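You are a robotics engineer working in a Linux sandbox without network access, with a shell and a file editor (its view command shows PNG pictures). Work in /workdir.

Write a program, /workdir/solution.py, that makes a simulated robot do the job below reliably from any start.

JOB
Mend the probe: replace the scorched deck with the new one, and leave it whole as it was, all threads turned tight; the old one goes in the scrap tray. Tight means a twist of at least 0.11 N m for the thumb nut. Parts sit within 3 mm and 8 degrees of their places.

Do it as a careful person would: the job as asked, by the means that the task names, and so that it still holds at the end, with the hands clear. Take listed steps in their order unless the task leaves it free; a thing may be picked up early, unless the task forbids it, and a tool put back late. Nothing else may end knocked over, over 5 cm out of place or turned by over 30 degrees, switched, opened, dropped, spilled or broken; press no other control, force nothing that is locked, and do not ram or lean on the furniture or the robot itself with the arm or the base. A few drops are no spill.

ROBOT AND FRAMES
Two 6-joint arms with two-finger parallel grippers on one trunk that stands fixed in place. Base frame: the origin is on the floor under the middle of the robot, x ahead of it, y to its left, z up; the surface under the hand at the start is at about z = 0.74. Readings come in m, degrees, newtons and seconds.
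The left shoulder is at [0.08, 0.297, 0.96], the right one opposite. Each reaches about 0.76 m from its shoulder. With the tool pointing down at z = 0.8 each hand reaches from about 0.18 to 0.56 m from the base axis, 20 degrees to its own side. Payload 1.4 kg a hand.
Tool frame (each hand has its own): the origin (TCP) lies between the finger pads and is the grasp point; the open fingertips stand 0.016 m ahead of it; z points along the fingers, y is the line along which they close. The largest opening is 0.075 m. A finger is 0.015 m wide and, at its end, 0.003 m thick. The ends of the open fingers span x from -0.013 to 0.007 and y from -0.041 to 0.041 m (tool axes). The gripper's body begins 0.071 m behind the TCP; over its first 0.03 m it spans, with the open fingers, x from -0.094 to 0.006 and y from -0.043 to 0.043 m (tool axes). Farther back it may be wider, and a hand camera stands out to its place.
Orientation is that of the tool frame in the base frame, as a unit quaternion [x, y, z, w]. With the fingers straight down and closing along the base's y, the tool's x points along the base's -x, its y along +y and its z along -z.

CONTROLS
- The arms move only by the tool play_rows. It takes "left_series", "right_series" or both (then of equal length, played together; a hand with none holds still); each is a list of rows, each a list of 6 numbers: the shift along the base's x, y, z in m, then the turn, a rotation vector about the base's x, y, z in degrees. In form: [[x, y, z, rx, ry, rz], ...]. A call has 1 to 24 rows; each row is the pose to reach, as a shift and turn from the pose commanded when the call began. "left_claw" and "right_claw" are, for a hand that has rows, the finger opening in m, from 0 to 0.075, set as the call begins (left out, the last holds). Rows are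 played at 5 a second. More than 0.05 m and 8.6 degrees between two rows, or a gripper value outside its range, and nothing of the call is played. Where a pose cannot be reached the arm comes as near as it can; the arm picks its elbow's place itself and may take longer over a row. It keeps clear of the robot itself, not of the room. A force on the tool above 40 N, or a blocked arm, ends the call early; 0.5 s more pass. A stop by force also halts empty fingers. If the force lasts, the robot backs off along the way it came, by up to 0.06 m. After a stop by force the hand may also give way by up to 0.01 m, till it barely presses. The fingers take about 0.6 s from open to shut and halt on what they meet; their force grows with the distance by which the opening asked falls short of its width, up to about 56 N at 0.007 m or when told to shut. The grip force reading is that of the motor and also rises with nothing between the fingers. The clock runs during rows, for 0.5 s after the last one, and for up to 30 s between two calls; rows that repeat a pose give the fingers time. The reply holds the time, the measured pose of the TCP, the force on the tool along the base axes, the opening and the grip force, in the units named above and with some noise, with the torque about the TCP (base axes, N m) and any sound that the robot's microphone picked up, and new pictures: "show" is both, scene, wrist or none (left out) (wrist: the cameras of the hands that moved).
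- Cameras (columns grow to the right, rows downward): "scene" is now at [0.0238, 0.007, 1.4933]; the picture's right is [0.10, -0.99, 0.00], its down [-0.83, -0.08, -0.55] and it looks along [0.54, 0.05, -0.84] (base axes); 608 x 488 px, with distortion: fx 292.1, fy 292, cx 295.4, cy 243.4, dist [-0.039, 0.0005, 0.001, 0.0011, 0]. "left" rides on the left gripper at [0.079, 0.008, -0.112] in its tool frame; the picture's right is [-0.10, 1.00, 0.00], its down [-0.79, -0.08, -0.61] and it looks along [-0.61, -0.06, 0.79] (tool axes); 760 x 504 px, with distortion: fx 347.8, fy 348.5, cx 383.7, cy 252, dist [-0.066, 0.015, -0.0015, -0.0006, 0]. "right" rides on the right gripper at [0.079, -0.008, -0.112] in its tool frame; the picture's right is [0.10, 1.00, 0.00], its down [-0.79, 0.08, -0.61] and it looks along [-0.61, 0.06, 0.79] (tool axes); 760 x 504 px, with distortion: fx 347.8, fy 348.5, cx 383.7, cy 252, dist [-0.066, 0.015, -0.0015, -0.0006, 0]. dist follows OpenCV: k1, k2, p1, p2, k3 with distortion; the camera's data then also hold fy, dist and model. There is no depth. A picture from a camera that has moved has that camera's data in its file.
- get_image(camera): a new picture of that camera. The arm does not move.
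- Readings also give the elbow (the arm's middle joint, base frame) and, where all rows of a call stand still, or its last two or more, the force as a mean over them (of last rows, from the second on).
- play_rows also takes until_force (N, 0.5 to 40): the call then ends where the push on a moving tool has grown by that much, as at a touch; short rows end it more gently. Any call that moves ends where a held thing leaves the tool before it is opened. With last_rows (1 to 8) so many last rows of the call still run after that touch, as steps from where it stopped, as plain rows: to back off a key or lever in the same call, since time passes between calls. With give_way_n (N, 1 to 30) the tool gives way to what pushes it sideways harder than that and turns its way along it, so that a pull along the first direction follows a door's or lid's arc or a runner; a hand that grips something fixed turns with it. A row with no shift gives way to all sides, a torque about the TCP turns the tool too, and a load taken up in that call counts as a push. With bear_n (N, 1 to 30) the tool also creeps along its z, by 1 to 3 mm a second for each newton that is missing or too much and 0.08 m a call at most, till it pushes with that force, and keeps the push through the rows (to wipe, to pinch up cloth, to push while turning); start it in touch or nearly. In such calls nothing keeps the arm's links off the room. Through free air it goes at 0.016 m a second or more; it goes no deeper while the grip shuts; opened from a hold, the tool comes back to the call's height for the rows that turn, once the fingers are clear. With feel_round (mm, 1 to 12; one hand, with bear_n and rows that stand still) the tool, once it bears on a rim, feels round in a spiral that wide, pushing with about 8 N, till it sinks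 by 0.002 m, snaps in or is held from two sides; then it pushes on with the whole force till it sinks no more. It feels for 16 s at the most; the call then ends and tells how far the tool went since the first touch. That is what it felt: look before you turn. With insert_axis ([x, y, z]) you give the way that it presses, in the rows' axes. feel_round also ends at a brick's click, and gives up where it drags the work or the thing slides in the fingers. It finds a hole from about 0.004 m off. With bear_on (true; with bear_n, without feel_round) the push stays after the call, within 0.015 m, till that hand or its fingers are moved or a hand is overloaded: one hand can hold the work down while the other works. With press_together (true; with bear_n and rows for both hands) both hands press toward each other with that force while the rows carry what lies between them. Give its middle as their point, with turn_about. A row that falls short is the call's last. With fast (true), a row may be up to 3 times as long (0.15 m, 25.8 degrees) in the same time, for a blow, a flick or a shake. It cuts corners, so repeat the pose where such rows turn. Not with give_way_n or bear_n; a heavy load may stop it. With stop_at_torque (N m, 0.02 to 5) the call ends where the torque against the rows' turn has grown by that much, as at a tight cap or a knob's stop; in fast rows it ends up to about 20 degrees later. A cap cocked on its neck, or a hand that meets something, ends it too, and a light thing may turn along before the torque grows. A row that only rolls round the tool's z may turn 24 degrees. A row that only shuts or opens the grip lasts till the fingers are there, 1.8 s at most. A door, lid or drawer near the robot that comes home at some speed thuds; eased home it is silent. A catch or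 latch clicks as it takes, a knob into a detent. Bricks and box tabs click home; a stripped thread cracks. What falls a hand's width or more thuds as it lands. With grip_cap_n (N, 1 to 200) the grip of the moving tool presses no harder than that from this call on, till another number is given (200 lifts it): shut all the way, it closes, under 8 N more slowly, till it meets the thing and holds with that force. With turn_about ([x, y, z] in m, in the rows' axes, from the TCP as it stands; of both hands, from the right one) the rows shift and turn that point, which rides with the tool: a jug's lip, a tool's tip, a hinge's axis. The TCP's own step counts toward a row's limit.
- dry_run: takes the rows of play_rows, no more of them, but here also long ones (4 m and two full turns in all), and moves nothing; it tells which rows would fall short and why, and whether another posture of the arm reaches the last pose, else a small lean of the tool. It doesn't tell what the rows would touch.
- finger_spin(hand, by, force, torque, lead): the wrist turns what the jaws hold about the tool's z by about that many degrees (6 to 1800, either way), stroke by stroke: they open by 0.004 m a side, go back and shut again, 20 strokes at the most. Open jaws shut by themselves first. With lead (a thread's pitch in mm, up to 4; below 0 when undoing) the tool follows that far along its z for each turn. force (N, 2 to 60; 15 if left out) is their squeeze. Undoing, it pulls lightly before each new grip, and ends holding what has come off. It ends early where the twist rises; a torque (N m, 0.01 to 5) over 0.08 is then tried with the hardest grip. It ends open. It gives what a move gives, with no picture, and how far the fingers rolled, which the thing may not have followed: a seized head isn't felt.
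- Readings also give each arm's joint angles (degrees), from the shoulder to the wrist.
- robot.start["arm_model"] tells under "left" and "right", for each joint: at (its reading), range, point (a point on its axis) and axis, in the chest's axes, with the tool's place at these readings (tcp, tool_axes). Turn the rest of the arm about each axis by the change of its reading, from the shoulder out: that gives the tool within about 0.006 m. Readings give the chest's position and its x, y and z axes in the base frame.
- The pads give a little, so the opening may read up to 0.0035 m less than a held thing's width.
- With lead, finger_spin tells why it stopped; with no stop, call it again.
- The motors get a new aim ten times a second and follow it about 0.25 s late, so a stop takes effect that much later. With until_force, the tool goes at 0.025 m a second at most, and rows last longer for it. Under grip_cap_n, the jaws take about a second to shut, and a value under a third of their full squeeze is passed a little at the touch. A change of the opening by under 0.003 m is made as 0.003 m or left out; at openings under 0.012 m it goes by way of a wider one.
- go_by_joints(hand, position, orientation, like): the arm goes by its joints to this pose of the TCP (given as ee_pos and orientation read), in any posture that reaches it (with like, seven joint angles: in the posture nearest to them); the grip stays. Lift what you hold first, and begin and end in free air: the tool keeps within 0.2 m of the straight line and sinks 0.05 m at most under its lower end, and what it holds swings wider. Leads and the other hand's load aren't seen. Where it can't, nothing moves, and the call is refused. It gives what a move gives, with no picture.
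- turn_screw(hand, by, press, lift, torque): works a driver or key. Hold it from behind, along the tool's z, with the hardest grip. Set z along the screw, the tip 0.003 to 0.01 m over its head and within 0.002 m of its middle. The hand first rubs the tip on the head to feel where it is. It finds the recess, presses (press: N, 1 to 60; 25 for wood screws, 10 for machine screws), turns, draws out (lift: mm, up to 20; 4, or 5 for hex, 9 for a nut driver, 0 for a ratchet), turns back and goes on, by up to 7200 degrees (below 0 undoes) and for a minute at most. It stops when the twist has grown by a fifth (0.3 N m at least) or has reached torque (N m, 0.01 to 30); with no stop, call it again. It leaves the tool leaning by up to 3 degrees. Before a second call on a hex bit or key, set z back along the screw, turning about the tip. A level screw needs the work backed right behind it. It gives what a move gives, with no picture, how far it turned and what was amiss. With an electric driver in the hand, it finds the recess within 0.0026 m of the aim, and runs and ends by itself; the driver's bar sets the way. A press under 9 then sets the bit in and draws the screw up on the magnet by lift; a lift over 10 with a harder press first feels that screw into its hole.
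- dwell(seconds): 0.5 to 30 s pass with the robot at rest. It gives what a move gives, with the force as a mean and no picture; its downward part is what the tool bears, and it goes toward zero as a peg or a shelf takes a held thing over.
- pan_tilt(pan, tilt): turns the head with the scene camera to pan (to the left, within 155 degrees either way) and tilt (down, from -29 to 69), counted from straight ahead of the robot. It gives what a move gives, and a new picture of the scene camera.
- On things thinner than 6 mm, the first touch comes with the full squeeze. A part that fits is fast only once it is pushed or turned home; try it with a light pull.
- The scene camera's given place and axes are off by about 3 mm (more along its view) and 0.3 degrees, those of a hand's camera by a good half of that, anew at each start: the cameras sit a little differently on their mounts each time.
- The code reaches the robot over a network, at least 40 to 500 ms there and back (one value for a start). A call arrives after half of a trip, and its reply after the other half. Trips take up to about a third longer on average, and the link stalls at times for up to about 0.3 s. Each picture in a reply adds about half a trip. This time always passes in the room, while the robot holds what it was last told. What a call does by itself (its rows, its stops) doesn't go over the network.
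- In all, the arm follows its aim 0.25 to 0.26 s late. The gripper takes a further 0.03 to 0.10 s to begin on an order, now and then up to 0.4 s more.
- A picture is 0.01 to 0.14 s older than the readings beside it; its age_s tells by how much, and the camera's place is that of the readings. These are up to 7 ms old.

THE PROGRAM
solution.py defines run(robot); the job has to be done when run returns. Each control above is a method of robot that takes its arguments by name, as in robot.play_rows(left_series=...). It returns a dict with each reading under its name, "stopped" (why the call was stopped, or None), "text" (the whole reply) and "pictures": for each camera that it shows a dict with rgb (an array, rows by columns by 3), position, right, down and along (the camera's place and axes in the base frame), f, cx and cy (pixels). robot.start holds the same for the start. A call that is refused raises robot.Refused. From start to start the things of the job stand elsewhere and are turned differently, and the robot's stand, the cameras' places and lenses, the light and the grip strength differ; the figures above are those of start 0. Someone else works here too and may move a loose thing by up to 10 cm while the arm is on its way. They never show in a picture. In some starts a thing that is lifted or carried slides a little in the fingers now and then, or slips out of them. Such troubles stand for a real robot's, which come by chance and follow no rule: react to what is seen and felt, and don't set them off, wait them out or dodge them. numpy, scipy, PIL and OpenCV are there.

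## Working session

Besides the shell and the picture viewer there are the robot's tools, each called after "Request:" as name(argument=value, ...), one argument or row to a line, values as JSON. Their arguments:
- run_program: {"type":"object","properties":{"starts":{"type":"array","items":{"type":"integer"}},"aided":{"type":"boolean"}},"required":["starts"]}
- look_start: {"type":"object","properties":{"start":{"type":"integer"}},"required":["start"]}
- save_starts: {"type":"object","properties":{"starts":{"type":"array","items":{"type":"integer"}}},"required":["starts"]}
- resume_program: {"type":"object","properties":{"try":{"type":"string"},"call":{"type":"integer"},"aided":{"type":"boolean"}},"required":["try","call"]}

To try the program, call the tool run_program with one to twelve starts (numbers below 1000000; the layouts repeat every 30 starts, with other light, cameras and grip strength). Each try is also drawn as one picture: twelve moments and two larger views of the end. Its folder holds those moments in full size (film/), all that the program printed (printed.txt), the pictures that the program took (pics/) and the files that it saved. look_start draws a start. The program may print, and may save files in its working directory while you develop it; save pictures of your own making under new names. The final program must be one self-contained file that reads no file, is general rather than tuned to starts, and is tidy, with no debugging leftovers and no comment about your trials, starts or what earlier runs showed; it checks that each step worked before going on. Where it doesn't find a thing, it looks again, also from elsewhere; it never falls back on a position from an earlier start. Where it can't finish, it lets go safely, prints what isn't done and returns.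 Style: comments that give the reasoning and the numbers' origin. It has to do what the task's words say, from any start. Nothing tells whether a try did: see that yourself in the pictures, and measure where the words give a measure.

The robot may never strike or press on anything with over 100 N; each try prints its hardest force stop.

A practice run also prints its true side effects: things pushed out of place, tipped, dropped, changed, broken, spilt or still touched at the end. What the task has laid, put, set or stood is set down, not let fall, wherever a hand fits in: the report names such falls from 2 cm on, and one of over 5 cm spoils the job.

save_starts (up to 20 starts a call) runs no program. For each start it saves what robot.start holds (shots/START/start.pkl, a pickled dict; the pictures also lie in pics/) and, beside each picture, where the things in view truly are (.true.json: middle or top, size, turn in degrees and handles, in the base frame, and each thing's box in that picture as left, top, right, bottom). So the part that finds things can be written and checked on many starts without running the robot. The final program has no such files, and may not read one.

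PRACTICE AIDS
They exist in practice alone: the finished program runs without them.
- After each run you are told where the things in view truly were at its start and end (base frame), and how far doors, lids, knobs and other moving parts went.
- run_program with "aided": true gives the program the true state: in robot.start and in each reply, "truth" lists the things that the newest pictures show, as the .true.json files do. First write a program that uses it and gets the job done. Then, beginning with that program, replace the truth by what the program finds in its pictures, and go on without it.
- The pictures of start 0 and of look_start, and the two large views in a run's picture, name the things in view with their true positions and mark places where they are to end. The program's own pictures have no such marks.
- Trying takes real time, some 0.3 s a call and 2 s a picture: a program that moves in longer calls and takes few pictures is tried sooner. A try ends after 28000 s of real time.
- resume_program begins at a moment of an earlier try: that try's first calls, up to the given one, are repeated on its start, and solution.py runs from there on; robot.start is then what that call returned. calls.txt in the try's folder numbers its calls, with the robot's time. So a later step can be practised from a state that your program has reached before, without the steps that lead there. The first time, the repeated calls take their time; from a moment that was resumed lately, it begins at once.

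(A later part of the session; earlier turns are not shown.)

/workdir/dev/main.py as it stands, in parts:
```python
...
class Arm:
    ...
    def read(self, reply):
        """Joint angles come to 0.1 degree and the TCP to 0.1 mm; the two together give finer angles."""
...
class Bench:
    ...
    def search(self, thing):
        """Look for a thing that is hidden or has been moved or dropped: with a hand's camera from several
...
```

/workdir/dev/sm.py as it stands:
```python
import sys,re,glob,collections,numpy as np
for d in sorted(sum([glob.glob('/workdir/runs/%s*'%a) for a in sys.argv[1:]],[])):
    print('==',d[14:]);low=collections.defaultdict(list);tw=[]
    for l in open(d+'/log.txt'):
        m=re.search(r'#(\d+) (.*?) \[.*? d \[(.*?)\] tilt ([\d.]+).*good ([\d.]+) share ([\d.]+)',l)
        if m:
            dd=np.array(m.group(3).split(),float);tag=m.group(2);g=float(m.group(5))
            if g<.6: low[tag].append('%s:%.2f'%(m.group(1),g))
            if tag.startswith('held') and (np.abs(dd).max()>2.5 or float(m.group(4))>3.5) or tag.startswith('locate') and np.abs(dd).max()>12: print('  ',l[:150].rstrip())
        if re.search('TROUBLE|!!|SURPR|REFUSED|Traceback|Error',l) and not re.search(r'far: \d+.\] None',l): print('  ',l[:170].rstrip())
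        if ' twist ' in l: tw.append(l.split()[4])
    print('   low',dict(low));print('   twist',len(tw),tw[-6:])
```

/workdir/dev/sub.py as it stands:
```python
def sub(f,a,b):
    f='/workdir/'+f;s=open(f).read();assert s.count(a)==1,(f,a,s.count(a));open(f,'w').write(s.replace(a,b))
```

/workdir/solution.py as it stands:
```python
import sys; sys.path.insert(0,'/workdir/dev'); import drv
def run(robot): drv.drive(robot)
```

Request:
run_program(
  starts=[1051,1040,1032,1039,1033,1036],
  aided=true,
)

```text
start 1051: the program ran to its end; ended at 816 s after 434 calls; force stops 0; side effects: none; picture: runs/040_start1051/film.png
truly, at the start (base frame, m): probe base middle [0.52, 0.193, 0.802], turned -100.0 degrees; new deck middle [0.492, 0.113, 0.749], turned 103.0 degrees; camera deck middle [0.52, 0.193, 0.797], turned -100.0 degrees; compass deck middle [0.52, 0.193, 0.815], turned -100.0 degrees; radio deck middle [0.52, 0.193, 0.833], turned -100.0 degrees; probe shell middle [0.52, 0.193, 0.806], turned -100.0 degrees; probe lid middle [0.52, 0.193, 0.847], turned -100.0 degrees; thumb nut middle [0.52, 0.193, 0.859], turned -100.0 degrees; scorched deck middle [0.52, 0.193, 0.779], turned -100.0 degrees; scrap tray top [0.55, -0.04, 0.744], turned -90.0 degrees; scrap tray middle [0.55, -0.04, 0.752], turned -90.0 degrees; main spar middle [0.54, 0.447, 0.759], turned 0.0 degrees; rear spar middle [0.54, 0.483, 0.758], turned 0.0 degrees; spar rest middle [0.54, 0.465, 0.747], turned 0.0 degrees; servo rib middle [0.468, 0.544, 0.761], turned -90.0 degrees
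truly, at the end (base frame, m): probe base middle [0.514, 0.194, 0.802], turned -56.0 degrees; new deck middle [0.514, 0.194, 0.779], turned -55.0 degrees; camera deck middle [0.514, 0.194, 0.797], turned -54.0 degrees; compass deck middle [0.514, 0.194, 0.815], turned -56.0 degrees; radio deck middle [0.514, 0.194, 0.833], turned -56.0 degrees; probe shell middle [0.514, 0.194, 0.806], turned -55.0 degrees; probe lid middle [0.514, 0.195, 0.847], turned -56.0 degrees; thumb nut middle [0.514, 0.194, 0.859], turned 86.0 degrees; scorched deck middle [0.55, -0.041, 0.753], turned -143.0 degrees; scrap tray top [0.55, -0.04, 0.744], turned -90.0 degrees; servo rib middle [0.468, 0.544, 0.761], turned -90.0 degrees; wing rib middle [0.467, 0.597, 0.76], turned -90.0 degrees; rear spar middle [0.54, 0.483, 0.758], turned 0.0 degrees; wing rib middle [0.472, 0.634, 0.762], turned -90.0 degrees; rib holder middle [0.472, 0.605, 0.748], turned -90.0 degrees; main spar middle [0.54, 0.447, 0.759], turned 0.0 degrees
Trouble: the new deck is not where it was
Done t 811.5 wall 1363

start 1040: the program ran to its end; ended at 762 s after 407 calls; force stops 0; side effects: none; picture: runs/040_start1040/film.png
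truly, at the start (base frame, m): probe base middle [0.5, 0.32, 0.802], turned -167.0 degrees; new deck middle [0.39, -0.022, 0.749], turned 34.0 degrees; camera deck middle [0.5, 0.32, 0.797], turned -167.0 degrees; compass deck middle [0.5, 0.32, 0.815], turned -167.0 degrees; radio deck middle [0.5, 0.32, 0.833], turned -167.0 degrees; probe shell middle [0.5, 0.32, 0.806], turned -167.0 degrees; probe lid middle [0.5, 0.32, 0.847], turned -167.0 degrees; thumb nut middle [0.5, 0.32, 0.859], turned -167.0 degrees; scorched deck middle [0.5, 0.32, 0.779], turned -167.0 degrees; scrap tray top [0.55, 0.01, 0.744], turned -90.0 degrees; scrap tray middle [0.55, 0.01, 0.752], turned -90.0 degrees; main spar middle [0.54, 0.497, 0.759], turned 0.0 degrees; rear spar middle [0.54, 0.533, 0.758], turned 0.0 degrees; servo rib middle [0.468, 0.594, 0.761], turned -90.0 degrees; spar rest middle [0.54, 0.515, 0.747], turned 0.0 degrees; wing rib middle [0.467, 0.647, 0.76], turned -90.0 degrees
truly, at the end (base frame, m): probe base middle [0.497, 0.319, 0.802], turned -84.0 degrees; new deck middle [0.497, 0.319, 0.779], turned -84.0 degrees; camera deck middle [0.497, 0.319, 0.797], turned -84.0 degrees; compass deck middle [0.497, 0.319, 0.815], turned -85.0 degrees; radio deck middle [0.497, 0.319, 0.833], turned -84.0 degrees; probe shell middle [0.498, 0.319, 0.806], turned -84.0 degrees; probe lid middle [0.498, 0.319, 0.847], turned -85.0 degrees; thumb nut middle [0.497, 0.319, 0.859], turned -92.0 degrees; scorched deck middle [0.547, 0.011, 0.753], turned -179.0 degrees; scrap tray top [0.55, 0.008, 0.744], turned -90.0 degrees; servo rib middle [0.468, 0.594, 0.761], turned -90.0 degrees; rear spar middle [0.54, 0.533, 0.758], turned 0.0 degrees; wing rib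 middle [0.467, 0.647, 0.76], turned -90.0 degrees; main spar middle [0.54, 0.497, 0.759], turned 0.0 degrees; wing rib middle [0.471, 0.684, 0.762], turned -90.0 degrees; rib holder middle [0.472, 0.655, 0.748], turned -90.0 degrees
Done t 756.8 wall 1204

start 1032: the program ran to its end; ended at 758 s after 411 calls; force stops 0; side effects: none; picture: runs/040_start1032/film.png
truly, at the start (base frame, m): probe base middle [0.542, 0.29, 0.802], turned -44.0 degrees; new deck middle [0.361, 0.133, 0.749], turned -140.0 degrees; camera deck middle [0.542, 0.29, 0.797], turned -44.0 degrees; compass deck middle [0.542, 0.29, 0.815], turned -44.0 degrees; radio deck middle [0.542, 0.29, 0.833], turned -44.0 degrees; probe shell middle [0.542, 0.29, 0.806], turned -44.0 degrees; probe lid middle [0.542, 0.29, 0.847], turned -44.0 degrees; thumb nut middle [0.542, 0.29, 0.859], turned -44.0 degrees; scorched deck middle [0.542, 0.29, 0.779], turned -44.0 degrees; scrap tray top [0.544, 0.084, 0.744], turned 51.0 degrees; scrap tray middle [0.544, 0.084, 0.752], turned 51.0 degrees
truly, at the end (base frame, m): probe base middle [0.546, 0.303, 0.802], turned 51.0 degrees; new deck middle [0.546, 0.303, 0.779], turned 52.0 degrees; camera deck middle [0.546, 0.303, 0.797], turned 51.0 degrees; compass deck middle [0.546, 0.303, 0.815], turned 51.0 degrees; radio deck middle [0.546, 0.303, 0.833], turned 51.0 degrees; probe shell middle [0.546, 0.303, 0.806], turned 51.0 degrees; probe lid middle [0.546, 0.303, 0.847], turned 51.0 degrees; thumb nut middle [0.546, 0.303, 0.859], turned 180.0 degrees; scorched deck middle [0.542, 0.084, 0.753], turned -67.0 degrees; scrap tray top [0.544, 0.083, 0.744], turned 51.0 degrees; servo rib middle [0.518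, 0.644, 0.761], turned -90.0 degrees; main spar middle [0.59, 0.547, 0.759], turned 0.0 degrees; rear spar middle [0.59, 0.583, 0.758], turned 0.0 degrees; wing rib middle [0.517, 0.697, 0.76], turned -90.0 degrees; spar rest middle [0.59, 0.565, 0.747], turned 0.0 degrees; rib holder middle [0.522, 0.705, 0.748], turned -90.0 degrees
Done t 751.8 wall 1376

start 1039: the program ran to its end; ended at 798 s after 423 calls; force stops 0; side effects: none; picture: runs/040_start1039/film.png
truly, at the start (base frame, m): probe base middle [0.35, 0.154, 0.802], turned -58.0 degrees; new deck middle [0.463, 0.188, 0.749], turned -26.0 degrees; camera deck middle [0.35, 0.154, 0.797], turned -58.0 degrees; compass deck middle [0.35, 0.154, 0.815], turned -58.0 degrees; radio deck middle [0.35, 0.154, 0.833], turned -58.0 degrees; probe shell middle [0.35, 0.154, 0.806], turned -58.0 degrees; probe lid middle [0.35, 0.154, 0.847], turned -58.0 degrees; thumb nut middle [0.35, 0.154, 0.859], turned -58.0 degrees; scorched deck middle [0.35, 0.154, 0.779], turned -58.0 degrees; scrap tray top [0.621, 0.044, 0.744], turned 146.0 degrees; scrap tray middle [0.621, 0.044, 0.752], turned 146.0 degrees
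truly, at the end (base frame, m): probe base middle [0.348, 0.151, 0.802], turned 120.0 degrees; new deck middle [0.348, 0.15, 0.779], turned 120.0 degrees; camera deck middle [0.348, 0.15, 0.797], turned 120.0 degrees; compass deck middle [0.348, 0.15, 0.815], turned 119.0 degrees; radio deck middle [0.348, 0.15, 0.833], turned 119.0 degrees; probe shell middle [0.347, 0.15, 0.806], turned 119.0 degrees; probe lid middle [0.348, 0.151, 0.847], turned 120.0 degrees; thumb nut middle [0.348, 0.151, 0.859], turned -120.0 degrees; scorched deck middle [0.627, 0.048, 0.753], turned 6.0 degrees; scrap tray top [0.621, 0.044, 0.744], turned 146.0 degrees; servo rib middle [0.568, 0.594, 0.761], turned -90.0 degrees; wing rib middle [0.567, 0.647, 0.76], turned -90.0 degrees; rear spar middle [0.64, 0.533, 0.758], turned 0.0 degrees; main spar middle [0.64, 0.497, 0.759], turned 0.0 degrees; wing rib middle [0.572, 0.684, 0.762], turned -90.0 degrees; rib holder middle [0.572, 0.655, 0.748], turned -90.0 degrees
Done t 792.9 wall 1265

start 1033: the program ran to its end; ended at 881 s after 424 calls; force stops 0; side effects: none; picture: runs/040_start1033/film.png
truly, at the start (base frame, m): probe base middle [0.487, 0.176, 0.802], turned -64.0 degrees; new deck middle [0.422, -0.019, 0.749], turned -158.0 degrees; camera deck middle [0.487, 0.176, 0.797], turned -64.0 degrees; compass deck middle [0.487, 0.176, 0.815], turned -64.0 degrees; radio deck middle [0.487, 0.176, 0.833], turned -64.0 degrees; probe shell middle [0.487, 0.176, 0.806], turned -64.0 degrees; probe lid middle [0.487, 0.176, 0.847], turned -64.0 degrees; thumb nut middle [0.487, 0.176, 0.859], turned -64.0 degrees; scorched deck middle [0.487, 0.176, 0.779], turned -64.0 degrees; scrap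 tray top [0.55, -0.14, 0.744], turned -90.0 degrees; main spar middle [0.54, 0.347, 0.759], turned 0.0 degrees; rear spar middle [0.54, 0.383, 0.758], turned 0.0 degrees; servo rib middle [0.468, 0.444, 0.761], turned -90.0 degrees; spar rest middle [0.54, 0.365, 0.747], turned 0.0 degrees; wing rib middle [0.467, 0.497, 0.76], turned -90.0 degrees; scrap tray middle [0.55, -0.14, 0.752], turned -90.0 degrees
truly, at the end (base frame, m): probe base middle [0.49, 0.171, 0.802], turned 90.0 degrees; new deck middle [0.489, 0.171, 0.779], turned 90.0 degrees; camera deck middle [0.489, 0.171, 0.797], turned 90.0 degrees; compass deck middle [0.49, 0.171, 0.815], turned 90.0 degrees; radio deck middle [0.49, 0.171, 0.833], turned 90.0 degrees; probe shell middle [0.49, 0.171, 0.806], turned 90.0 degrees; probe lid middle [0.49, 0.171, 0.847], turned 91.0 degrees; thumb nut middle [0.49, 0.171, 0.859], turned 63.0 degrees; scorched deck middle [0.546, -0.139, 0.753], turned -73.0 degrees; scrap tray top [0.55, -0.137, 0.744], turned -90.0 degrees; wing rib middle [0.467, 0.497, 0.76], turned -90.0 degrees; servo rib middle [0.468, 0.444, 0.761], turned -90.0 degrees; wing rib middle [0.472, 0.534, 0.762], turned -90.0 degrees; wing rib middle [0.464, 0.571, 0.759], turned -90.0 degrees; rib holder middle [0.472, 0.505, 0.748], turned -90.0 degrees; rear spar middle [0.54, 0.383, 0.758], turned 0.0 degrees
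Trouble: the shell is not where it was
Done t 875.6 wall 1382

start 1036: the program ran to its end; ended at 835 s after 406 calls; force stops 0; side effects: none; picture: runs/040_start1036/film.png
truly, at the start (base frame, m): probe base middle [0.46, -0.071, 0.802], turned -155.0 degrees; new deck middle [0.28, -0.263, 0.749], turned -89.0 degrees; camera deck middle [0.46, -0.071, 0.797], turned -155.0 degrees; compass deck middle [0.46, -0.071, 0.815], turned -156.0 degrees; radio deck middle [0.46, -0.071, 0.833], turned -155.0 degrees; probe shell middle [0.46, -0.071, 0.806], turned -155.0 degrees; probe lid middle [0.46, -0.071, 0.847], turned -155.0 degrees; thumb nut middle [0.46, -0.071, 0.859], turned -155.0 degrees; scorched deck middle [0.46, -0.071, 0.779], turned -155.0 degrees; scrap tray top [0.457, -0.293, 0.744], turned -134.0 degrees; scrap tray middle [0.457, -0.293, 0.752], turned -134.0 degrees; leaflet middle [0.662, -0.433, 0.873], turned -138.0 degrees
truly, at the end (base frame, m): probe base middle [0.46, -0.072, 0.802], turned -82.0 degrees; new deck middle [0.459, -0.072, 0.779], turned -81.0 degrees; camera deck middle [0.46, -0.072, 0.797], turned -81.0 degrees; compass deck middle [0.46, -0.072, 0.815], turned -81.0 degrees; radio deck middle [0.46, -0.072, 0.833], turned -81.0 degrees; probe shell middle [0.46, -0.071, 0.806], turned -81.0 degrees; probe lid middle [0.459, -0.072, 0.847], turned -82.0 degrees; thumb nut middle [0.46, -0.072, 0.859], turned 66.0 degrees; scorched deck middle [0.444, -0.285, 0.753], turned 99.0 degrees; scrap tray top [0.456, -0.293, 0.744], turned -134.0 degrees; scrap tray middle [0.456, -0.293, 0.752], turned -134.0 degrees; leaflet middle [0.662, -0.433, 0.873], turned -138.0 degrees
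Done t 826.3 wall 1515
```

```bash
cd /workdir && python3 dev/sm.py 040 | cut -c1-190; python3 - <<'E'
import re,glob,numpy as np
np.set_printoptions(precision=1,suppress=True,linewidth=200)
for d in sorted(glob.glob('runs/040*')):
    L=open(d+'/log.txt').read().split('\n')
    E=[(m.group(1),np.array(m.group(3).split(),float),float(m.group(2))) for l in L if (m:=re.search(r'#\d+ (\w+ \w+).*tilt ([\d.]+) yaw.*true err \[(.*?)\]',l))]
    c=[l for l in L if 'CALIB' in l]
    print(d[5:].ljust(14),'first',E[0][1],E[0][2],'second',E[1][1],'mid',np.median([e[1] for e in E[20:200]],0),c[0].split('TED')[1])
E
```

```text
== 040_start1032
   [6 11]     #1 locate probe [551.1 301.6 749.3] d [15.7 12.6  9.3] tilt 2.4 yaw -0 good 0.94 share 1.00 | true err [ 9. 12.  9.] yaw 44 tilt 0
   low {'base': ['247:0.59']}
   twist 37 ['0.145', '0.155', '0.165', '0.175', '0.200', '0.225']
== 040_start1033
   [261 548]     #214 locate shell [513.8 225.1 738. ] d [ 30.  -19.1  -2.2] tilt 0.4 yaw -0 good 0.11 share 1.00 | true err [-39.   6.  -2.] yaw 49 tilt
   [261 548] TROUBLE the shell is not where it was
   [265 555]     #215 locate shell [484.5 231.  740.1] d [  0.7 -13.1  -0.1] tilt 0.3 yaw 12 good 0.13 share 1.00 | true err [-68.  12.   0.] yaw 61 tilt
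   [265 555]     #216 locate shell [554.5 220.1 739.6] d [ 70.7 -24.1  -0.6] tilt 0.2 yaw 0 good 0.66 share 1.00 | true err [ 1.  1. -0.] yaw 49 tilt 0
   [277 576]     #221 held shell [551.9 219.8 740. ] d [2.  0.3 2.7] tilt 0.2 yaw 12 good 0.64 share 0.77 | true err [-0. -0.  0.] yaw 60 tilt 0
   low {'locate shell': ['214:0.11', '215:0.13']}
   twist 17 ['0.115', '0.140', '0.170', '0.180', '0.200', '0.235']
== 040_start1036
   low {'held shell': ['65:0.58', '198:0.57'], 'locate compass deck': ['87:0.59'], 'keyed compass deck': ['88:0.55']}
   twist 34 ['0.045', '0.085', '0.145', '0.150', '0.200', '0.270']
== 040_start1039
   low {}
   twist 17 ['0.100', '0.120', '0.150', '0.160', '0.190', '0.195']
== 040_start1040
   [6 11]     #1 locate probe [489.1 313.7 724.1] d [-15.8  -7.9 -15.9] tilt 3.9 yaw -0 good 0.93 share 1.00 | true err [-11.  -6. -16.] yaw 167 tilt 0
   [25 59]     #13 locate new deck [381.  -28.3 742.8] d [-14.4  -5.8   2.8] tilt 0.6 yaw 0 good 0.96 share 1.00 | true err [-9. -6.  3.] yaw -34 tilt 0
   [390 732]     #288 locate scrap tray [539.2   5.1 743.4] d [-20.9  -3.8   3.4] tilt 0.4 yaw 89 good 0.90 share 0.70 | true err [-11.  -5.   3.] yaw 17
   low {'base': ['277:0.58']}
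   twist 6 ['0.070', '0.140', '0.140', '0.160', '0.205', '0.210']
== 040_start1051
   [6 12]     #1 locate probe [504.3 200.2 711.2] d [-14.4   5.  -28.8] tilt 5.5 yaw 0 good 0.94 share 1.00 | true err [-16.   7. -29.] yaw 100 tilt 0
   [175 367]     #158 locate new deck [342.6 378.4 737.9] d [41.6 28.4 -0.8] tilt 0.2 yaw -0 good 0.27 share 0.75 | true err [-17. -13.  -2.] yaw -178 ti
   [175 367] TROUBLE the new deck is not where it was
   [178 373]     #160 locate new deck [369.2 398.1 739.7] d [68.2 48.1  0.9] tilt 0.1 yaw 0 good 0.97 share 1.00 | true err [ 0.  1. -0.] yaw -178 tilt 0
   [420 793]     #301 locate probe [319.1 229.6 747.6] d [14.  -2.8  7.5] tilt 1.4 yaw 0 good 0.87 share 0.99 | true err [11. -4.  8.] yaw 100 tilt 0
   [420 793]    SURPRISE [ 0.    0.   -7.61  7.77 22.35]
   [421 794]     #302 locate probe [306.4 233.3 740.2] d [-12.7   3.8  -7.4] tilt 0.2 yaw -0 good 0.91 share 0.83 | true err [-2. -1.  0.] yaw 100 tilt 0
   low {'locate new deck': ['158:0.27', '159:0.00']}
   twist 26 ['0.140', '0.085', '0.135', '0.155', '0.205', '0.235']
040_start1032  first [ 9. 12.  9.] 2.4 second [ 5.  3. -3.] mid [0. 1. 0.]  [-0.16 -0.56  0.46  1.77 -2.51 -1.65 -0.2  -0.09 -0.24]
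040_start1033  first [ 2. -5. -1.] 1.0 second [-1. -2.  1.] mid [ 0. -1.  0.]  [-0.   -0.36  0.09  0.16  0.88 -0.57 -0.11 -0.1  -0.44]
040_start1036  first [-1.  0. -3.] 2.3 second [0. 1. 1.] mid [2. 4. 0.]  [-0.22 -0.39  0.3  -0.85  1.49 -2.43 -0.01 -0.1  -0.32]
040_start1039  first [-5. -3. -1.] 1.4 second [-2. -2.  1.] mid [ 1. -1.  0.]  [ 0.04 -0.52  0.48 -0.99  1.26  2.65  0.04 -0.08 -0.38]
040_start1040  first [-11.  -6. -16.] 3.9 second [-4. -2.  5.] mid [-1.   0.5  0. ]  [ 1.16 -0.21 -0.81 -3.08  0.89  0.14 -0.16 -0.04 -0.65]
040_start1051  first [-16.   7. -29.] 5.5 second [-6.  2. 11.] mid [-1. -1.  0.]  [ 0.45 -0.47 -0.62 -4.71  0.18 -0.08 -0.24  0.02 -0.27]
```

```bash
cd /workdir && ls && grep -n "on the probe the rod may have hidden" src/*.py && awk 'length>120 {print FILENAME": "FNR": "$0}' src/*.py; cat dev/release.py
```

```text
build.sh
dev
dev.sh
mont.py
pics
runs
shots
solution.py
src
src_029
src_036
src_037
start0
tab.py
src/g_job.py:391:            if part in self.decks:  # on the probe the rod may have hidden its key hole; on the table it is in plain sight
src/g_job.py: 209:                 log("   twist %.0f %.3f" % (heading - start, twists[-1]), arm.torque, self.helper.torque, "lag %.2f" % deg(arm.aim[5] - arm.q[5]), (arm.p - p) * 1e3, truth("base", "nut"))
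src/g_job.py: 391:             if part in self.decks:  # on the probe the rod may have hidden its key hole; on the table it is in plain sight
"""src/*.py -> solution.py without the dev hooks"""
import glob,re,ast
text=''.join(open(f).read() for f in sorted(glob.glob('/workdir/src/*.py')))
lines=[l for l in text.split('\n') if not re.match(r'\s*(log|note)\(',l)]
out='\n'.join(lines)
out=re.sub(r'\n{4,}','\n\n\n',out).rstrip('\n')+'\n'
ast.parse(out)
assert not re.search(r'\b(log|note|truth)\(',out.replace('np.log(','')),re.findall(r'.*\b(?:log|note|truth)\(.*',out)
open('/workdir/solution.py','w').write(out)
print(len(out.split('\n')),'lines; longest',max(map(len,out.split('\n'))))
```

```bash
cd /workdir && sed -n 380,400p src/g_job.py
```

```text
    def key_at(self, yaw):
        for deck in (self.new, *self.decks):
            deck.home = yaw

    def remove(self, part):
        if part in self.stack:
            if part is self.nut:
                self.unscrew()
            self.take_off(part)
        if self.worker.held is part:
            self.park(self.worker, self.into_tray() if part is self.old else self.onto_probe(part))
            if part in self.decks:  # on the probe the rod may have hidden its key hole; on the table it is in plain sight
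                part.home = self.worker.bearing(self.probe.p) + yaw_of(part.R) - heading_of(self.worker.R)
        if part is self.decks[0]:  # all decks sit on one key rod: take the middle one of the three yaws
            self.key_at(min((deck.home for deck in self.decks),
                            key=lambda yaw: sum(abs(wrap(deck.home - yaw)) for deck in self.decks)))

    def refit(self, part):
        if part in self.stack:  # it fell down the rod or was let go too high: take it up again
            self.take_off(part)
        self.put_on(part)
```

```bash
cd /workdir && PYTHONPATH=dev python3 - <<'E'
from sub import sub
sub('src/g_job.py', "            if part in self.decks:  # on the probe the rod may have hidden its key hole; on the table it is in plain sight\n", "            if part in self.decks:  # on the probe the rod may have hidden its key hole; now it is in plain sight\n")
E
python3 dev/release.py && awk 'length>120' solution.py; cp solution.py dev/release_041.py; rm -rf src_041; cp -r src src_041; python3 -m pyflakes solution.py 2>/dev/null; grep -n -i -E "trial|start [0-9]|earlier run|debug|TODO" solution.py; wc solution.py
```

```text
1924 lines; longest 119
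  1923  13075 100196 solution.py
```

```bash
cd /workdir && sed -n 1,520p solution.py
```

```text
"""Mend the probe: swap the scorched deck for the new one, close the probe up tight, scrap the old deck.

The probe is a base with a threaded rod and a shorter key rod. Over them go four decks (the scorched
one lowest), a clear shell, a lid and a thumb nut.

1. Find the probe, the new deck and the tray; carry the probe to where one arm can lift straight up over it.
2. Undo the nut. Take the parts off one by one and stand each on bare table.
3. Put on the new deck, then the other parts in their old order.
4. Run the nut down and tighten it against the other hand, reading the twist in both wrists.
5. With the table clear again, stand the scorched deck in the tray. Put the probe back and take the hands away.

The arms' readings are off by more than the holes have play. So each move that matters goes by the
hand's camera, which sees the held part and its goal in one picture. Each step checks its result; if it
has failed, the program takes stock of what has slipped, been moved or fallen over, and tries it again.

Lengths are in m and angles in degrees, unless a comment says otherwise; joint angles are in radians.
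"""
from contextlib import suppress
from functools import partial

import cv2
import numpy as np
from scipy.ndimage import gaussian_filter1d
from scipy.spatial.transform import Rotation

rad, deg, norm = np.radians, np.degrees, np.linalg.norm
MM = 1e-3
TABLE = 0.74
UP = np.array([0.0, 0.0, 1.0])
AHEAD = np.array([0.48, 0.0])  # the middle of what both hands reach


class Trouble(Exception):
    """A step that could not be done; the text says which."""


class Lost(Trouble):
    def __init__(self, thing):
        super().__init__(f"the {thing.name} is not where it was")
        self.thing = thing


def rot(vector):
    return Rotation.from_rotvec(vector).as_matrix()


def rotvec(matrix):
    return Rotation.from_matrix(matrix).as_rotvec()


def unit(v):
    return v / norm(v, axis=-1, keepdims=True)


def wrap(angle):
    return (angle + 180) % 360 - 180


def turned(yaw):
    return rot(UP * rad(yaw))


def yaw_of(R):
    return deg(np.arctan2(R[1, 0], R[0, 0]))


def heading_of(R):
    """The yaw of a hand, by the line along which its fingers close."""
    return deg(np.arctan2(-R[0, 1], R[1, 1]))


def tilt_of(R):
    return deg(np.arccos(np.clip(R[2, 2], -1, 1)))


def pitch_of(R):
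    return deg(np.arctan2(-R[2, 0], -R[2, 2]))


def orient(yaw, pitch=0.0):
    """Fingers down, the camera behind them as seen along yaw; pitch swings the fingers ahead."""
    return turned(yaw) @ rot([0, -rad(pitch), 0]) @ np.diag([-1.0, 1.0, -1.0])


def at(xy, height=0.0):
    """The point so high above a place on the table."""
    return np.array([xy[0], xy[1], TABLE + height])


def apart(a, b):
    return norm(a[..., :2] - b[..., :2], axis=-1)


def lattice(*axes):
    return np.stack(np.meshgrid(*axes), -1).reshape(-1, len(axes)).astype(float)


def cheapest(options, *surcharges):
    """The best of (cost, *choice), or None. Surcharges are slow to work out, so they are asked only
    of choices that can still win; they are infinite for those that are ruled out."""
    best, least = None, np.inf
    for cost, *choice in sorted(options, key=lambda option: option[0]):
        if cost >= least - 0.1:
            break
        for surcharge in surcharges:
            cost += surcharge(*choice) if cost < least else 0
        if cost < least:
            best, least = (cost, *choice), cost
    return best


# ---------------------------------------------------------------------------------------------
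# Pictures and the fitting of outlines
# ---------------------------------------------------------------------------------------------

# Directions in RGB: how the inside of an outline differs from what lies outside it.
ANY = np.zeros(3)
DARK = -unit(np.ones(3))
RED, GREEN = unit(np.array([2.0, -1, -1])), unit(np.array([-0.55, 0.80, -0.25]))
BLUE, PURPLE = unit(np.array([-0.65, -0.10, 0.75])), unit(np.array([-0.14, -0.63, 0.77]))
YELLOW = unit(np.array([0.54, 0.26, -0.80]))


class View:
    """A picture with its lens and its place (t, R) in the base frame."""

    def __init__(self, picture):
        self.img = picture["rgb"].astype(np.float32)
        self.K = np.array([[picture["f"], 0, picture["cx"]],
                           [0, picture.get("fy", picture["f"]), picture["cy"]], [0, 0, 1.0]])
        self.dist = np.array(picture.get("dist", np.zeros(5)), float)
        u, _, vt = np.linalg.svd(np.c_[picture["right"], picture["down"], picture["along"]])
        self.R, self.t = u @ vt, np.array(picture["position"], float)
        self.blocked = np.zeros(self.img.shape[:2], np.float32)

    def px(self, points):
        """Pixels of base-frame points; what lies behind or far beside the lens lands off the picture."""
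        c = (points - self.t) @ self.R
        x, y = (np.clip(c[..., k] / np.maximum(c[..., 2], 1e-4), -1.6, 1.6) for k in (0, 1))
        k1, k2, p1, p2, k3 = self.dist
        r = x * x + y * y
        g = 1 + r * (k1 + r * (k2 + r * k3))
        u = x * g + 2 * p1 * x * y + p2 * (r + 2 * x * x)
        v = y * g + p1 * (r + 2 * y * y) + 2 * p2 * x * y
        return np.stack([u * self.K[0, 0] + self.K[0, 2], v * self.K[1, 1] + self.K[1, 2]], -1)

    def sample(self, uv, image=None):
        image = self.img if image is None else image
        m = np.asarray(uv, np.float32).reshape(-1, uv.shape[-2], 2)
        out = cv2.remap(image, m[..., 0], m[..., 1], cv2.INTER_LINEAR, borderMode=cv2.BORDER_REPLICATE)
        return out.reshape(uv.shape[:-1] + image.shape[2:])

    def sees(self, uv):
        size = np.array(self.img.shape[1::-1])
        return (uv > 3).all(-1) & (uv < size - 4).all(-1) & (self.sample(uv, self.blocked) < 0.01)

    def block(self, points, margin=3):
        """Leave out of all fits what the hull of these points covers."""
        hull = cv2.convexHull(np.round(self.px(points)).astype(np.int32))
        cv2.fillPoly(self.blocked, [hull], 1)
        cv2.polylines(self.blocked, [hull], True, 1, 2 * margin)

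    def from_above(self, xy, reach, height, cell):
        """The picture redrawn on a level plane: its points, their colours, and which are in sight."""
        steps = np.arange(-reach, reach + cell / 2, cell)
        points = at(xy, height) + np.stack(np.broadcast_arrays(steps[:, None], steps, 0.0), -1)
        uv = self.px(points)
        return points, self.sample(uv), self.sees(uv)

    def likeness(self, colours, hue):
        """0..1 for how clearly colours have this hue. Most of a picture is grey: that sets the white."""
        c = colours / unit(np.median(self.img[::4, ::4].reshape(-1, 3), axis=0))
        c = (c - c.mean(-1, keepdims=True)) / (c.mean(-1, keepdims=True) + 10)
        along = c @ hue
        return np.clip((along - 1.8 * norm(c - along[..., None] * hue, axis=-1) - 0.05) / 0.15, 0, 1)


class Shape:
    """Edges of a thing, and upright cylinders that hide edges, in its own frame; given in mm."""

    def __init__(self):
        self.solids, self.rings, self.flanks, self.lines, self.blocks = [], [], [], [], []

    def solid(self, r, z0, z1, x=0, y=0):
        self.solids.append(np.array([x, y, r, z0, z1]) * MM)
        return self

    def ring(self, r, z, inside=ANY, x=0, y=0):
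        self.rings.append((*np.array([x, y, r, z]) * MM, inside))
        return self

    def flank(self, r, z0, z1, inside=ANY, x=0, y=0):
        self.flanks.append((*np.array([x, y, r, z0, z1]) * MM, inside))
        return self

    def line(self, a, b, inside=ANY):
        self.lines.append((np.array(a) * MM, np.array(b) * MM, inside))
        return self

    def box(self, x0, x1, y0, y1, z, inside=ANY):
        corners = [(x0, y0, z), (x1, y0, z), (x1, y1, z), (x0, y1, z)]
        for k in range(4):
            self.line(corners[k - 1], corners[k], inside)
        return self

    def block(self, x, y, z, inside):
        """The silhouette of a block that reaches so far from the origin."""
        self.blocks.append((np.array([(-x, -y), (x, -y), (x, y), (-x, y)]) * MM, z * MM, inside))
        return self

    def outline(self, eye, gap):
        """Points on the edges that an eye sees, about gap apart, their tangents and inside colours."""
        pieces = []
        for x, y, r, z, inside in self.rings:
            a = np.linspace(0, 2 * np.pi, max(12, int(2 * np.pi * r / gap)), endpoint=False)
            pieces.append((np.c_[x + r * np.cos(a), y + r * np.sin(a), 0 * a + z],
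                           np.c_[-np.sin(a), np.cos(a), 0 * a] * np.sign(eye[2] - z), inside))
        lines = list(self.lines)
        for x, y, r, z0, z1, inside in self.flanks:
            dx, dy = eye[:2] - [x, y]
            if np.hypot(dx, dy) > 1.2 * r:
                for side in (1, -1):
                    a = np.arctan2(dy, dx) + side * np.arccos(r / np.hypot(dx, dy))
                    ends = [np.array([x + r * np.cos(a), y + r * np.sin(a), z]) for z in (z0, z1)]
                    lines.append((*ends[::side], inside))
        for corners, z, inside in self.blocks:  # the foot of the sides that face the eye, the top of the others
            sides = [(a, b, z * ((eye[:2] - a) @ (a + b) < 0)) for a, b in zip(corners, np.roll(corners, -1, 0))]
            loop = np.array([(*corner, level) for a, b, level in sides for corner in (a, b)])
            lines += [(a, b, inside) for a, b in zip(loop, np.roll(loop, -1, 0)) if (a != b).any()]
        for a, b, inside in lines:
            n = max(2, int(norm(np.cross(b - a, unit(eye - a))) / gap))
            pieces.append((a + (np.arange(n)[:, None] + 0.5) / n * (b - a), np.tile(unit(b - a), (n, 1)), inside))
        points, tangents = (np.vstack([piece[k] for piece in pieces]) for k in (0, 1))
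        inside = np.vstack([np.tile(piece[2], (len(piece[0]), 1)) for piece in pieces])
        ray, seen = eye - points, np.ones(len(points), bool)
        for x, y, r, z0, z1 in self.solids:  # shrunk by 0.2 mm, so that none hides its own edges
            o = points[:, :2] - [x, y]
            a, b = (ray[:, :2] ** 2).sum(1) + 1e-12, (o * ray[:, :2]).sum(1)
            root = np.sqrt(np.maximum(b * b - a * ((o * o).sum(1) - (r - 2e-4) ** 2), 0))
            levels = np.sort((np.array([[z0 + 2e-4], [z1 - 2e-4]]) - points[:, 2]) / ray[:, 2], axis=0)
            enter = np.maximum(np.maximum((-b - root) / a, levels[0]), 0)
            seen &= enter >= np.minimum((-b + root) / a, levels[1])
        return points[seen], tangents[seen], inside[seen]


class Edges:
    """Edge strength along the normals of a drawn outline, and how the outline moves with its pose."""

    def __init__(self, view, shape, p, R, span):
        points, tangents, inside = shape.outline((view.t - p) @ R, 2.5 * norm(view.t - p) / view.K[0, 0])
        arms = points @ R.T
        uv = view.px(p + arms)
        keep = view.sees(uv)
        self.count, self.share, self.information = int(keep.sum()), keep.mean(), np.zeros((6, 6))
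        if self.count < 12:
            return
        arms, uv, inside = arms[keep], uv[keep], inside[keep]
        along = unit(view.px(p + arms + 1e-4 * tangents[keep] @ R.T) - uv)
        normal = np.c_[-along[:, 1], along[:, 0]]
        shift = np.stack([((view.px(p + arms + 1e-5 * e) - uv) * normal).sum(1) / 1e-5 for e in np.eye(3)], 1)
        self.J = np.c_[shift, np.cross(arms, shift)]
        self.uv, self.normal = uv, normal
        steps = np.arange(-span - 2, span + 2.01, 0.5)
        profile = sum(view.sample(uv[:, None] + normal[:, None] * steps[:, None] + along[:, None] * k)
                      for k in (-1, 0, 1)) / 3
        slope = 2 * gaussian_filter1d(profile, 1.6, axis=1, order=1)[:, 4:-4]
        signed = np.maximum(-(slope * inside[:, None]).sum(2), 0)
        self.steps = steps[4:-4]
        self.strength = e = np.where(inside.any(1)[:, None], signed, norm(slope, axis=2))
        self.crest = np.pad((e[:, 1:-1] >= e[:, :-2]) & (e[:, 1:-1] > e[:, 2:]), ((0, 0), (1, 1)))

    def refine(self, x, prior, weight, widths):
        """Robust least squares to the nearest crests; widths (px) narrow from round to round."""
        e, rows = self.strength, np.arange(self.count)
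        for width in widths:
            near = np.exp(-0.5 * ((self.steps - (self.J @ x)[:, None]) / (1.2 * width)) ** 2)
            k = np.clip((np.sqrt(e) * near * self.crest).argmax(1), 1, len(self.steps) - 2)
            a, b, c = e[rows, k - 1], e[rows, k], e[rows, k + 1]
            offset = self.steps[k] + 0.5 * np.clip(0.5 * (a - c) / np.minimum(a - 2 * b + c, -1e-6), -1, 1)
            b = b * self.crest[rows, k]
            w = b * b / (b * b + 16) / (1 + ((offset - self.J @ x) / width) ** 2) ** 2
            self.information = self.J.T @ (self.J * w[:, None])
            x = np.linalg.solve(self.information + weight, self.J.T @ (w * offset) + weight @ prior)
        # Grain gives slopes of up to about 2.5 grey levels a pixel.
        self.met = (np.abs(offset - self.J @ x) < 0.8) & (b > 2.5)
        return x

    def consensus(self, prior, weight):
        """The pose that most edges agree on, from many random sets of six crests."""
        e = self.strength
        chance = (e * e / (e * e + 36) * self.crest).ravel() ** 2 + 1e-9
        drawn = np.random.default_rng(0).choice(e.size, (1500, 6), p=chance / chance.sum())
        point, step = np.divmod(drawn, len(self.steps))
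        Jt = self.J[point].transpose(0, 2, 1)
        poses = np.linalg.solve(Jt @ self.J[point] + weight,
                                Jt @ self.steps[step][..., None] + (weight @ prior)[:, None])[..., 0]

        def score(xs):
            k = np.round((xs @ self.J.T - self.steps[0]) * 2).astype(int)
            hit = e[np.arange(self.count), np.clip(k, 0, len(self.steps) - 1)] * (k >= 0) * (k < len(self.steps))
            return (hit * hit / (hit * hit + 25)).sum(1) - ((xs - prior) @ weight * (xs - prior)).sum(1)

        best = np.vstack([poses[np.argsort(-score(poses))[:12]], np.zeros(6)])
        best = np.array([self.refine(x, prior, weight, (2, 1.2, 0.8)) for x in best])
        return best[score(best).argmax()]


class Fit:
    """The pose of a shape in a view. doubt: of the first guess, sideways and in height (mm), in tilt
    and in yaw (degrees). good: the share of the outline in sight that meets an edge."""

    def __init__(self, view, shape, p, R, doubt, spans=(10, 4)):
        side, height, tilt, yaw = doubt
        weight = np.diag(np.r_[np.array([side, side, height]) * MM, rad([tilt, tilt, yaw])] ** -2.0)
        self.p, self.R, self.good = p, R, 0.0
        for span in (*spans, 0, 0):
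            self.edges = edges = Edges(view, shape, self.p, self.R, max(span, 3))
            if edges.count < 12 or edges.share < 0.2:
                return
            prior = np.r_[p - self.p, rotvec(R @ self.R.T)]
            x = edges.consensus(prior, weight) if span else edges.refine(np.zeros(6), prior, weight, (1, 0.7, 0.5))
            self.p, self.R = self.p + x[:3], rot(x[3:]) @ self.R
        self.good = edges.met.mean()


def edge_field(colours):
    """The edges' directions, as cosine and sine of the doubled angle: so either side may be the brighter."""
    down, right = np.gradient(cv2.GaussianBlur(colours, (0, 0), 1.0), axis=(0, 1))
    return (np.dstack([(down * down - right * right).sum(2), 2 * (down * right).sum(2)])
            / ((down * down + right * right).sum(2) + 6)[..., None])


def sweep(view, shape, tiles, poses):
    """Try a shape all over these 40 mm tiles of the table, in each pose (shift of its origin, R). Returns
    the ten in which its outline runs best along the picture's edges."""
    sharp = view.img - cv2.GaussianBlur(view.img, (0, 0), 3)  # rid of the soft edges of shadows
    field = cv2.GaussianBlur(edge_field(sharp) * (1 - view.blocked[..., None]), (0, 0), 1.5)
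    field[[0, -1]] = field[:, [0, -1]] = 0
    shifts, found = MM * lattice(range(-18, 19, 4), range(-18, 19, 4), [0]), []
    for tile in tiles:
        for shift, R in poses:
            points, tangents, _ = shape.outline((view.t - tile - shift) @ R, 0.005)
            points = tile + shift + points @ R.T
            angle = 2 * np.arctan2(*(view.px(points + MM * tangents @ R.T) - view.px(points)).T)
            edges = view.sample(view.px(points + shifts[:, None]), field)
            score = -(edges * np.c_[np.cos(angle), np.sin(angle)]).sum(-1).mean(-1)
            found.append((score.max(), tile + shift + shifts[score.argmax()], R))
    return [(p, R) for _, p, R in sorted(found, key=lambda one: -one[0])[:10]]


def find_discs(view, xy, reach, radius, height, hue):
    """Places within reach of xy where a level disc of this radius and hue may be: the best few."""
    cell = max(0.001, 0.7 * norm(view.t - at(xy, height)) / view.K[0, 0])
    points, colours, seen = view.from_above(xy, reach + 1.5 * radius, height, cell)
    n = int(1.4 * radius / cell)
    dx, dy = np.mgrid[-n:n + 1, -n:n + 1] * cell
    r = np.hypot(dx, dy)

    def mean(image, kernel, factor=1.0):
        kernel = (kernel * factor / kernel.sum()).astype(np.float32)
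        return cv2.filter2D((image * seen).astype(np.float32), -1, kernel, borderType=cv2.BORDER_CONSTANT)

    field, rim, angle = edge_field(colours), np.exp(-0.5 * ((r - radius) / cell) ** 2), 2 * np.arctan2(dy, dx)
    score = mean(field[..., 0], rim, np.cos(angle)) + mean(field[..., 1], rim, np.sin(angle))
    if hue is not None:
        like = view.likeness(colours, hue)
        inside = mean(like, r < radius)
        score = (score + inside - mean(like, (r > 1.2 * radius) & (r < 1.4 * radius))) * (inside > 0.2)
    score = score * (apart(points, xy) < reach)
    peak = (score == cv2.dilate(score, np.ones((n, n), np.uint8))) & (score > 0.15)
    return [at(p) for p in points[peak][np.argsort(-score[peak])[:int(2 + 15 * reach)]]]


class Table:
    """Where the scene camera sees bare table: smooth, and of the tint that most of it has."""
    CELL = 0.005

    def __init__(self, view):
        self.points, colours, seen = view.from_above(AHEAD, 0.7, 0.0, self.CELL)
        colours = cv2.GaussianBlur(colours, (0, 0), 0.8)
        grey = colours.mean(-1) + 1
        tint = colours / grey[..., None]
        middle = (np.abs(self.points[..., :2] - AHEAD) < [0.13, 0.3]).all(-1)
        # Shadows dim the table by up to 40 %, but softly: under 4 % from cell to cell.
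        bare = (seen & (norm(tint - np.median(tint[middle], axis=0), axis=-1) < 0.09)
                & (grey > 0.5 * np.median(grey[middle])) & (norm(np.gradient(np.log(grey)), axis=0) < 0.045))
        labels = cv2.connectedComponents(bare.astype(np.uint8), connectivity=4)[1]
        bare = (labels == np.bincount(labels[middle & bare], minlength=1).argmax()).astype(np.uint8)
        self.map = self.CELL * (cv2.distanceTransform(bare, cv2.DIST_L2, 5)
                                - cv2.distanceTransform(1 - bare, cv2.DIST_L2, 5))

    def room(self, p):
        """How far the table is bare around a place; below zero, how far it is to bare table."""
        cells = np.round((p[..., :2] - self.points[0, 0, :2]) / self.CELL).astype(int).clip(0, len(self.map) - 1)
        return self.map[cells[..., 0], cells[..., 1]]

    def take(self, p, radius):
        self.map = np.minimum(self.map, apart(self.points, p) - radius)

    def spots(self, radius):
        points = self.points[::3, ::3].reshape(-1, 3)
        return points[self.room(points) > radius]


# ---------------------------------------------------------------------------------------------
# The things of the job. Sizes are measured on close pictures of them; a thing's origin is the
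# middle of its underside, and a deck's x points at its key hole.
# ---------------------------------------------------------------------------------------------

BASE_TOP, KEY_TOP, ROD_TOP = 0.030, 0.094, 0.124  # above the table
WEIGHT = 4  # N, of the whole probe, by the arms' readings; single parts are too light to matter
KEY_ARM, HOLE = 17, 2.8  # mm: from the rod to the key rod; the radius of the holes for the rod


def circle(radius, z):
    a = np.linspace(0, 2 * np.pi, 24, endpoint=False)
    return np.c_[radius * np.cos(a), radius * np.sin(a), 0 * a + z]


class Part:
    """In mm: radius and face of its disc, its whole height, its underside's height in the probe, and
    the height over its underside at which the fingertips hold it. squeeze in N; pitch of the hand
    that takes it off the probe or puts it on."""

    def __init__(self, name, hue, radius, face, top, seat, grip, squeeze, pitch=0):
        self.name, self.hue, self.squeeze, self.pitch = name, hue, squeeze, pitch
        self.radius, self.face, self.top, self.seat, self.grip = np.array([radius, face, top, seat, grip]) * MM
        self.keyed = name.endswith("deck")
        self.p, self.R = None, np.eye(3)
        self.home = None  # the yaw at which it sat in the probe
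        self.fallen = False  # or may have: true from when it is dropped until it is seen standing

    @property
    def width(self):
        return 2 * self.radius

    @property
    def opening(self):
        return min(self.width + 0.02, 0.075)

    def draw(self, shape, z=0.0, marks=True):
        """Add the part's edges to a shape, its underside z mm up."""
        r, face = self.radius / MM, z + self.face / MM
        if self.name == "shell":
            return shape.ring(r, face).ring(26, face).ring(r, z).flank(r, z, face)
        low = z + 4 * (self.name == "nut")  # the nut's wheel stands on a collar
        shape.solid(r, low, face).ring(r, face).ring(r, low).flank(r, low, face)
        if self.keyed:
            shape.solid(6, face, z + 18).ring(6, z + 18).ring(HOLE, z)
            if marks:
                shape.ring(2.1, face, DARK, x=KEY_ARM).box(-4.2, 7.8, 9.4, 18.4, face + 1.4)
        elif self.name == "nut":  # it mirrors its surroundings: at times only its hole shows, or its face
            shape.ring(r, face).solid(6.5, z, low).ring(6.5, z).ring(6.5, z).flank(6.5, z, low)
            for end in (z, face) * 4:
                shape.ring(HOLE, end)
        elif marks:
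            shape.ring(HOLE, face, DARK)
        return shape

    def shape(self, marks=True):
        return self.draw(Shape(), marks=marks or not self.keyed)

    def side_shape(self):
        """What shows of the part when it lies on its side."""
        if self.name != "nut":
            return self.shape(marks=False)
        shape = Shape().solid(11.7, 4, 14).ring(11.7, 4).ring(11.7, 14).ring(6.5, 0).flank(6.5, 0, 4)
        for knurl in circle(11.7, 4):
            shape.line(knurl, knurl + 10 * UP)
        return shape

    def fallen_shape(self, view, p, R):
        return self.side_shape() if abs(unit(view.t - p) @ R[:, 2]) < 0.6 else self.shape(marks=False)

    def candidates(self, view, xy, reach, floor=0.0):
        return [(p + floor * UP, np.eye(3)) for radius in [self.radius] + [HOLE * MM] * (self.name == "nut")
                for p in find_discs(view, xy, reach, radius, floor + self.face, self.hue)]

    def merit(self, view, fit):
        """How sure a fit is, by its outline and by the end that faces the camera."""
        facing = unit(view.t - fit.p) @ fit.R[:, 2]
        if abs(facing) < 0.3:
            return fit.good + 0.1 * (self.name == "nut")

        def colours(*radii):
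            rings = np.vstack([circle(r * MM, self.face * (facing > 0)) for r in radii])
            return view.sample(view.px(fit.p + rings @ fit.R.T))

        if self.name == "nut":
            # Where its rim hardly shows, its hole is plainly darker than its face. Its underside has all the
            # edges of its top and the collar's too, so it wins a tie.
            hole = min(np.median(colours(1)) / np.median(colours(5)), 1)
            return fit.good + 0.25 - 0.4 * hole + 0.1 * (facing < 0)
        if self.keyed and self.fallen:  # hub, chips and lettering take up a third of its top; its underside is plain
            face = colours(5, 8, 11, 14)
            usual = np.median(face, axis=0)
            plain = np.mean(norm(face - usual, axis=1) > 0.25 * norm(usual)) < 0.12
            return fit.good - 0.5 * (plain == (facing > 0))
        return fit.good

    def corners(self):
        return np.vstack([circle(self.radius, 0), circle(self.radius, self.face), self.top * UP])

    def hull(self):
        return self.p + self.corners() @ self.R.T

    def foot(self, p, R):
        """Where the grip is reckoned from in this pose. A fallen part is taken by its middle, and the pads
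        meet a part 5 mm above the fingertips."""
        return p + self.fallen * (self.face / 2 * R[:, 2] - (self.grip + 0.005) * UP)

    def bulk(self):
        """Radius and height of upright cylinders that hold all of it."""
        return [(self.radius, self.top)]

    def gap(self, points):
        """How far these points are from the part."""
        aside, above = apart(points, self.p), points[..., 2] - self.p[2]
        return np.min([np.hypot(np.maximum(aside - r, 0), np.maximum(above - top, 0)) for r, top in self.bulk()], 0)
```

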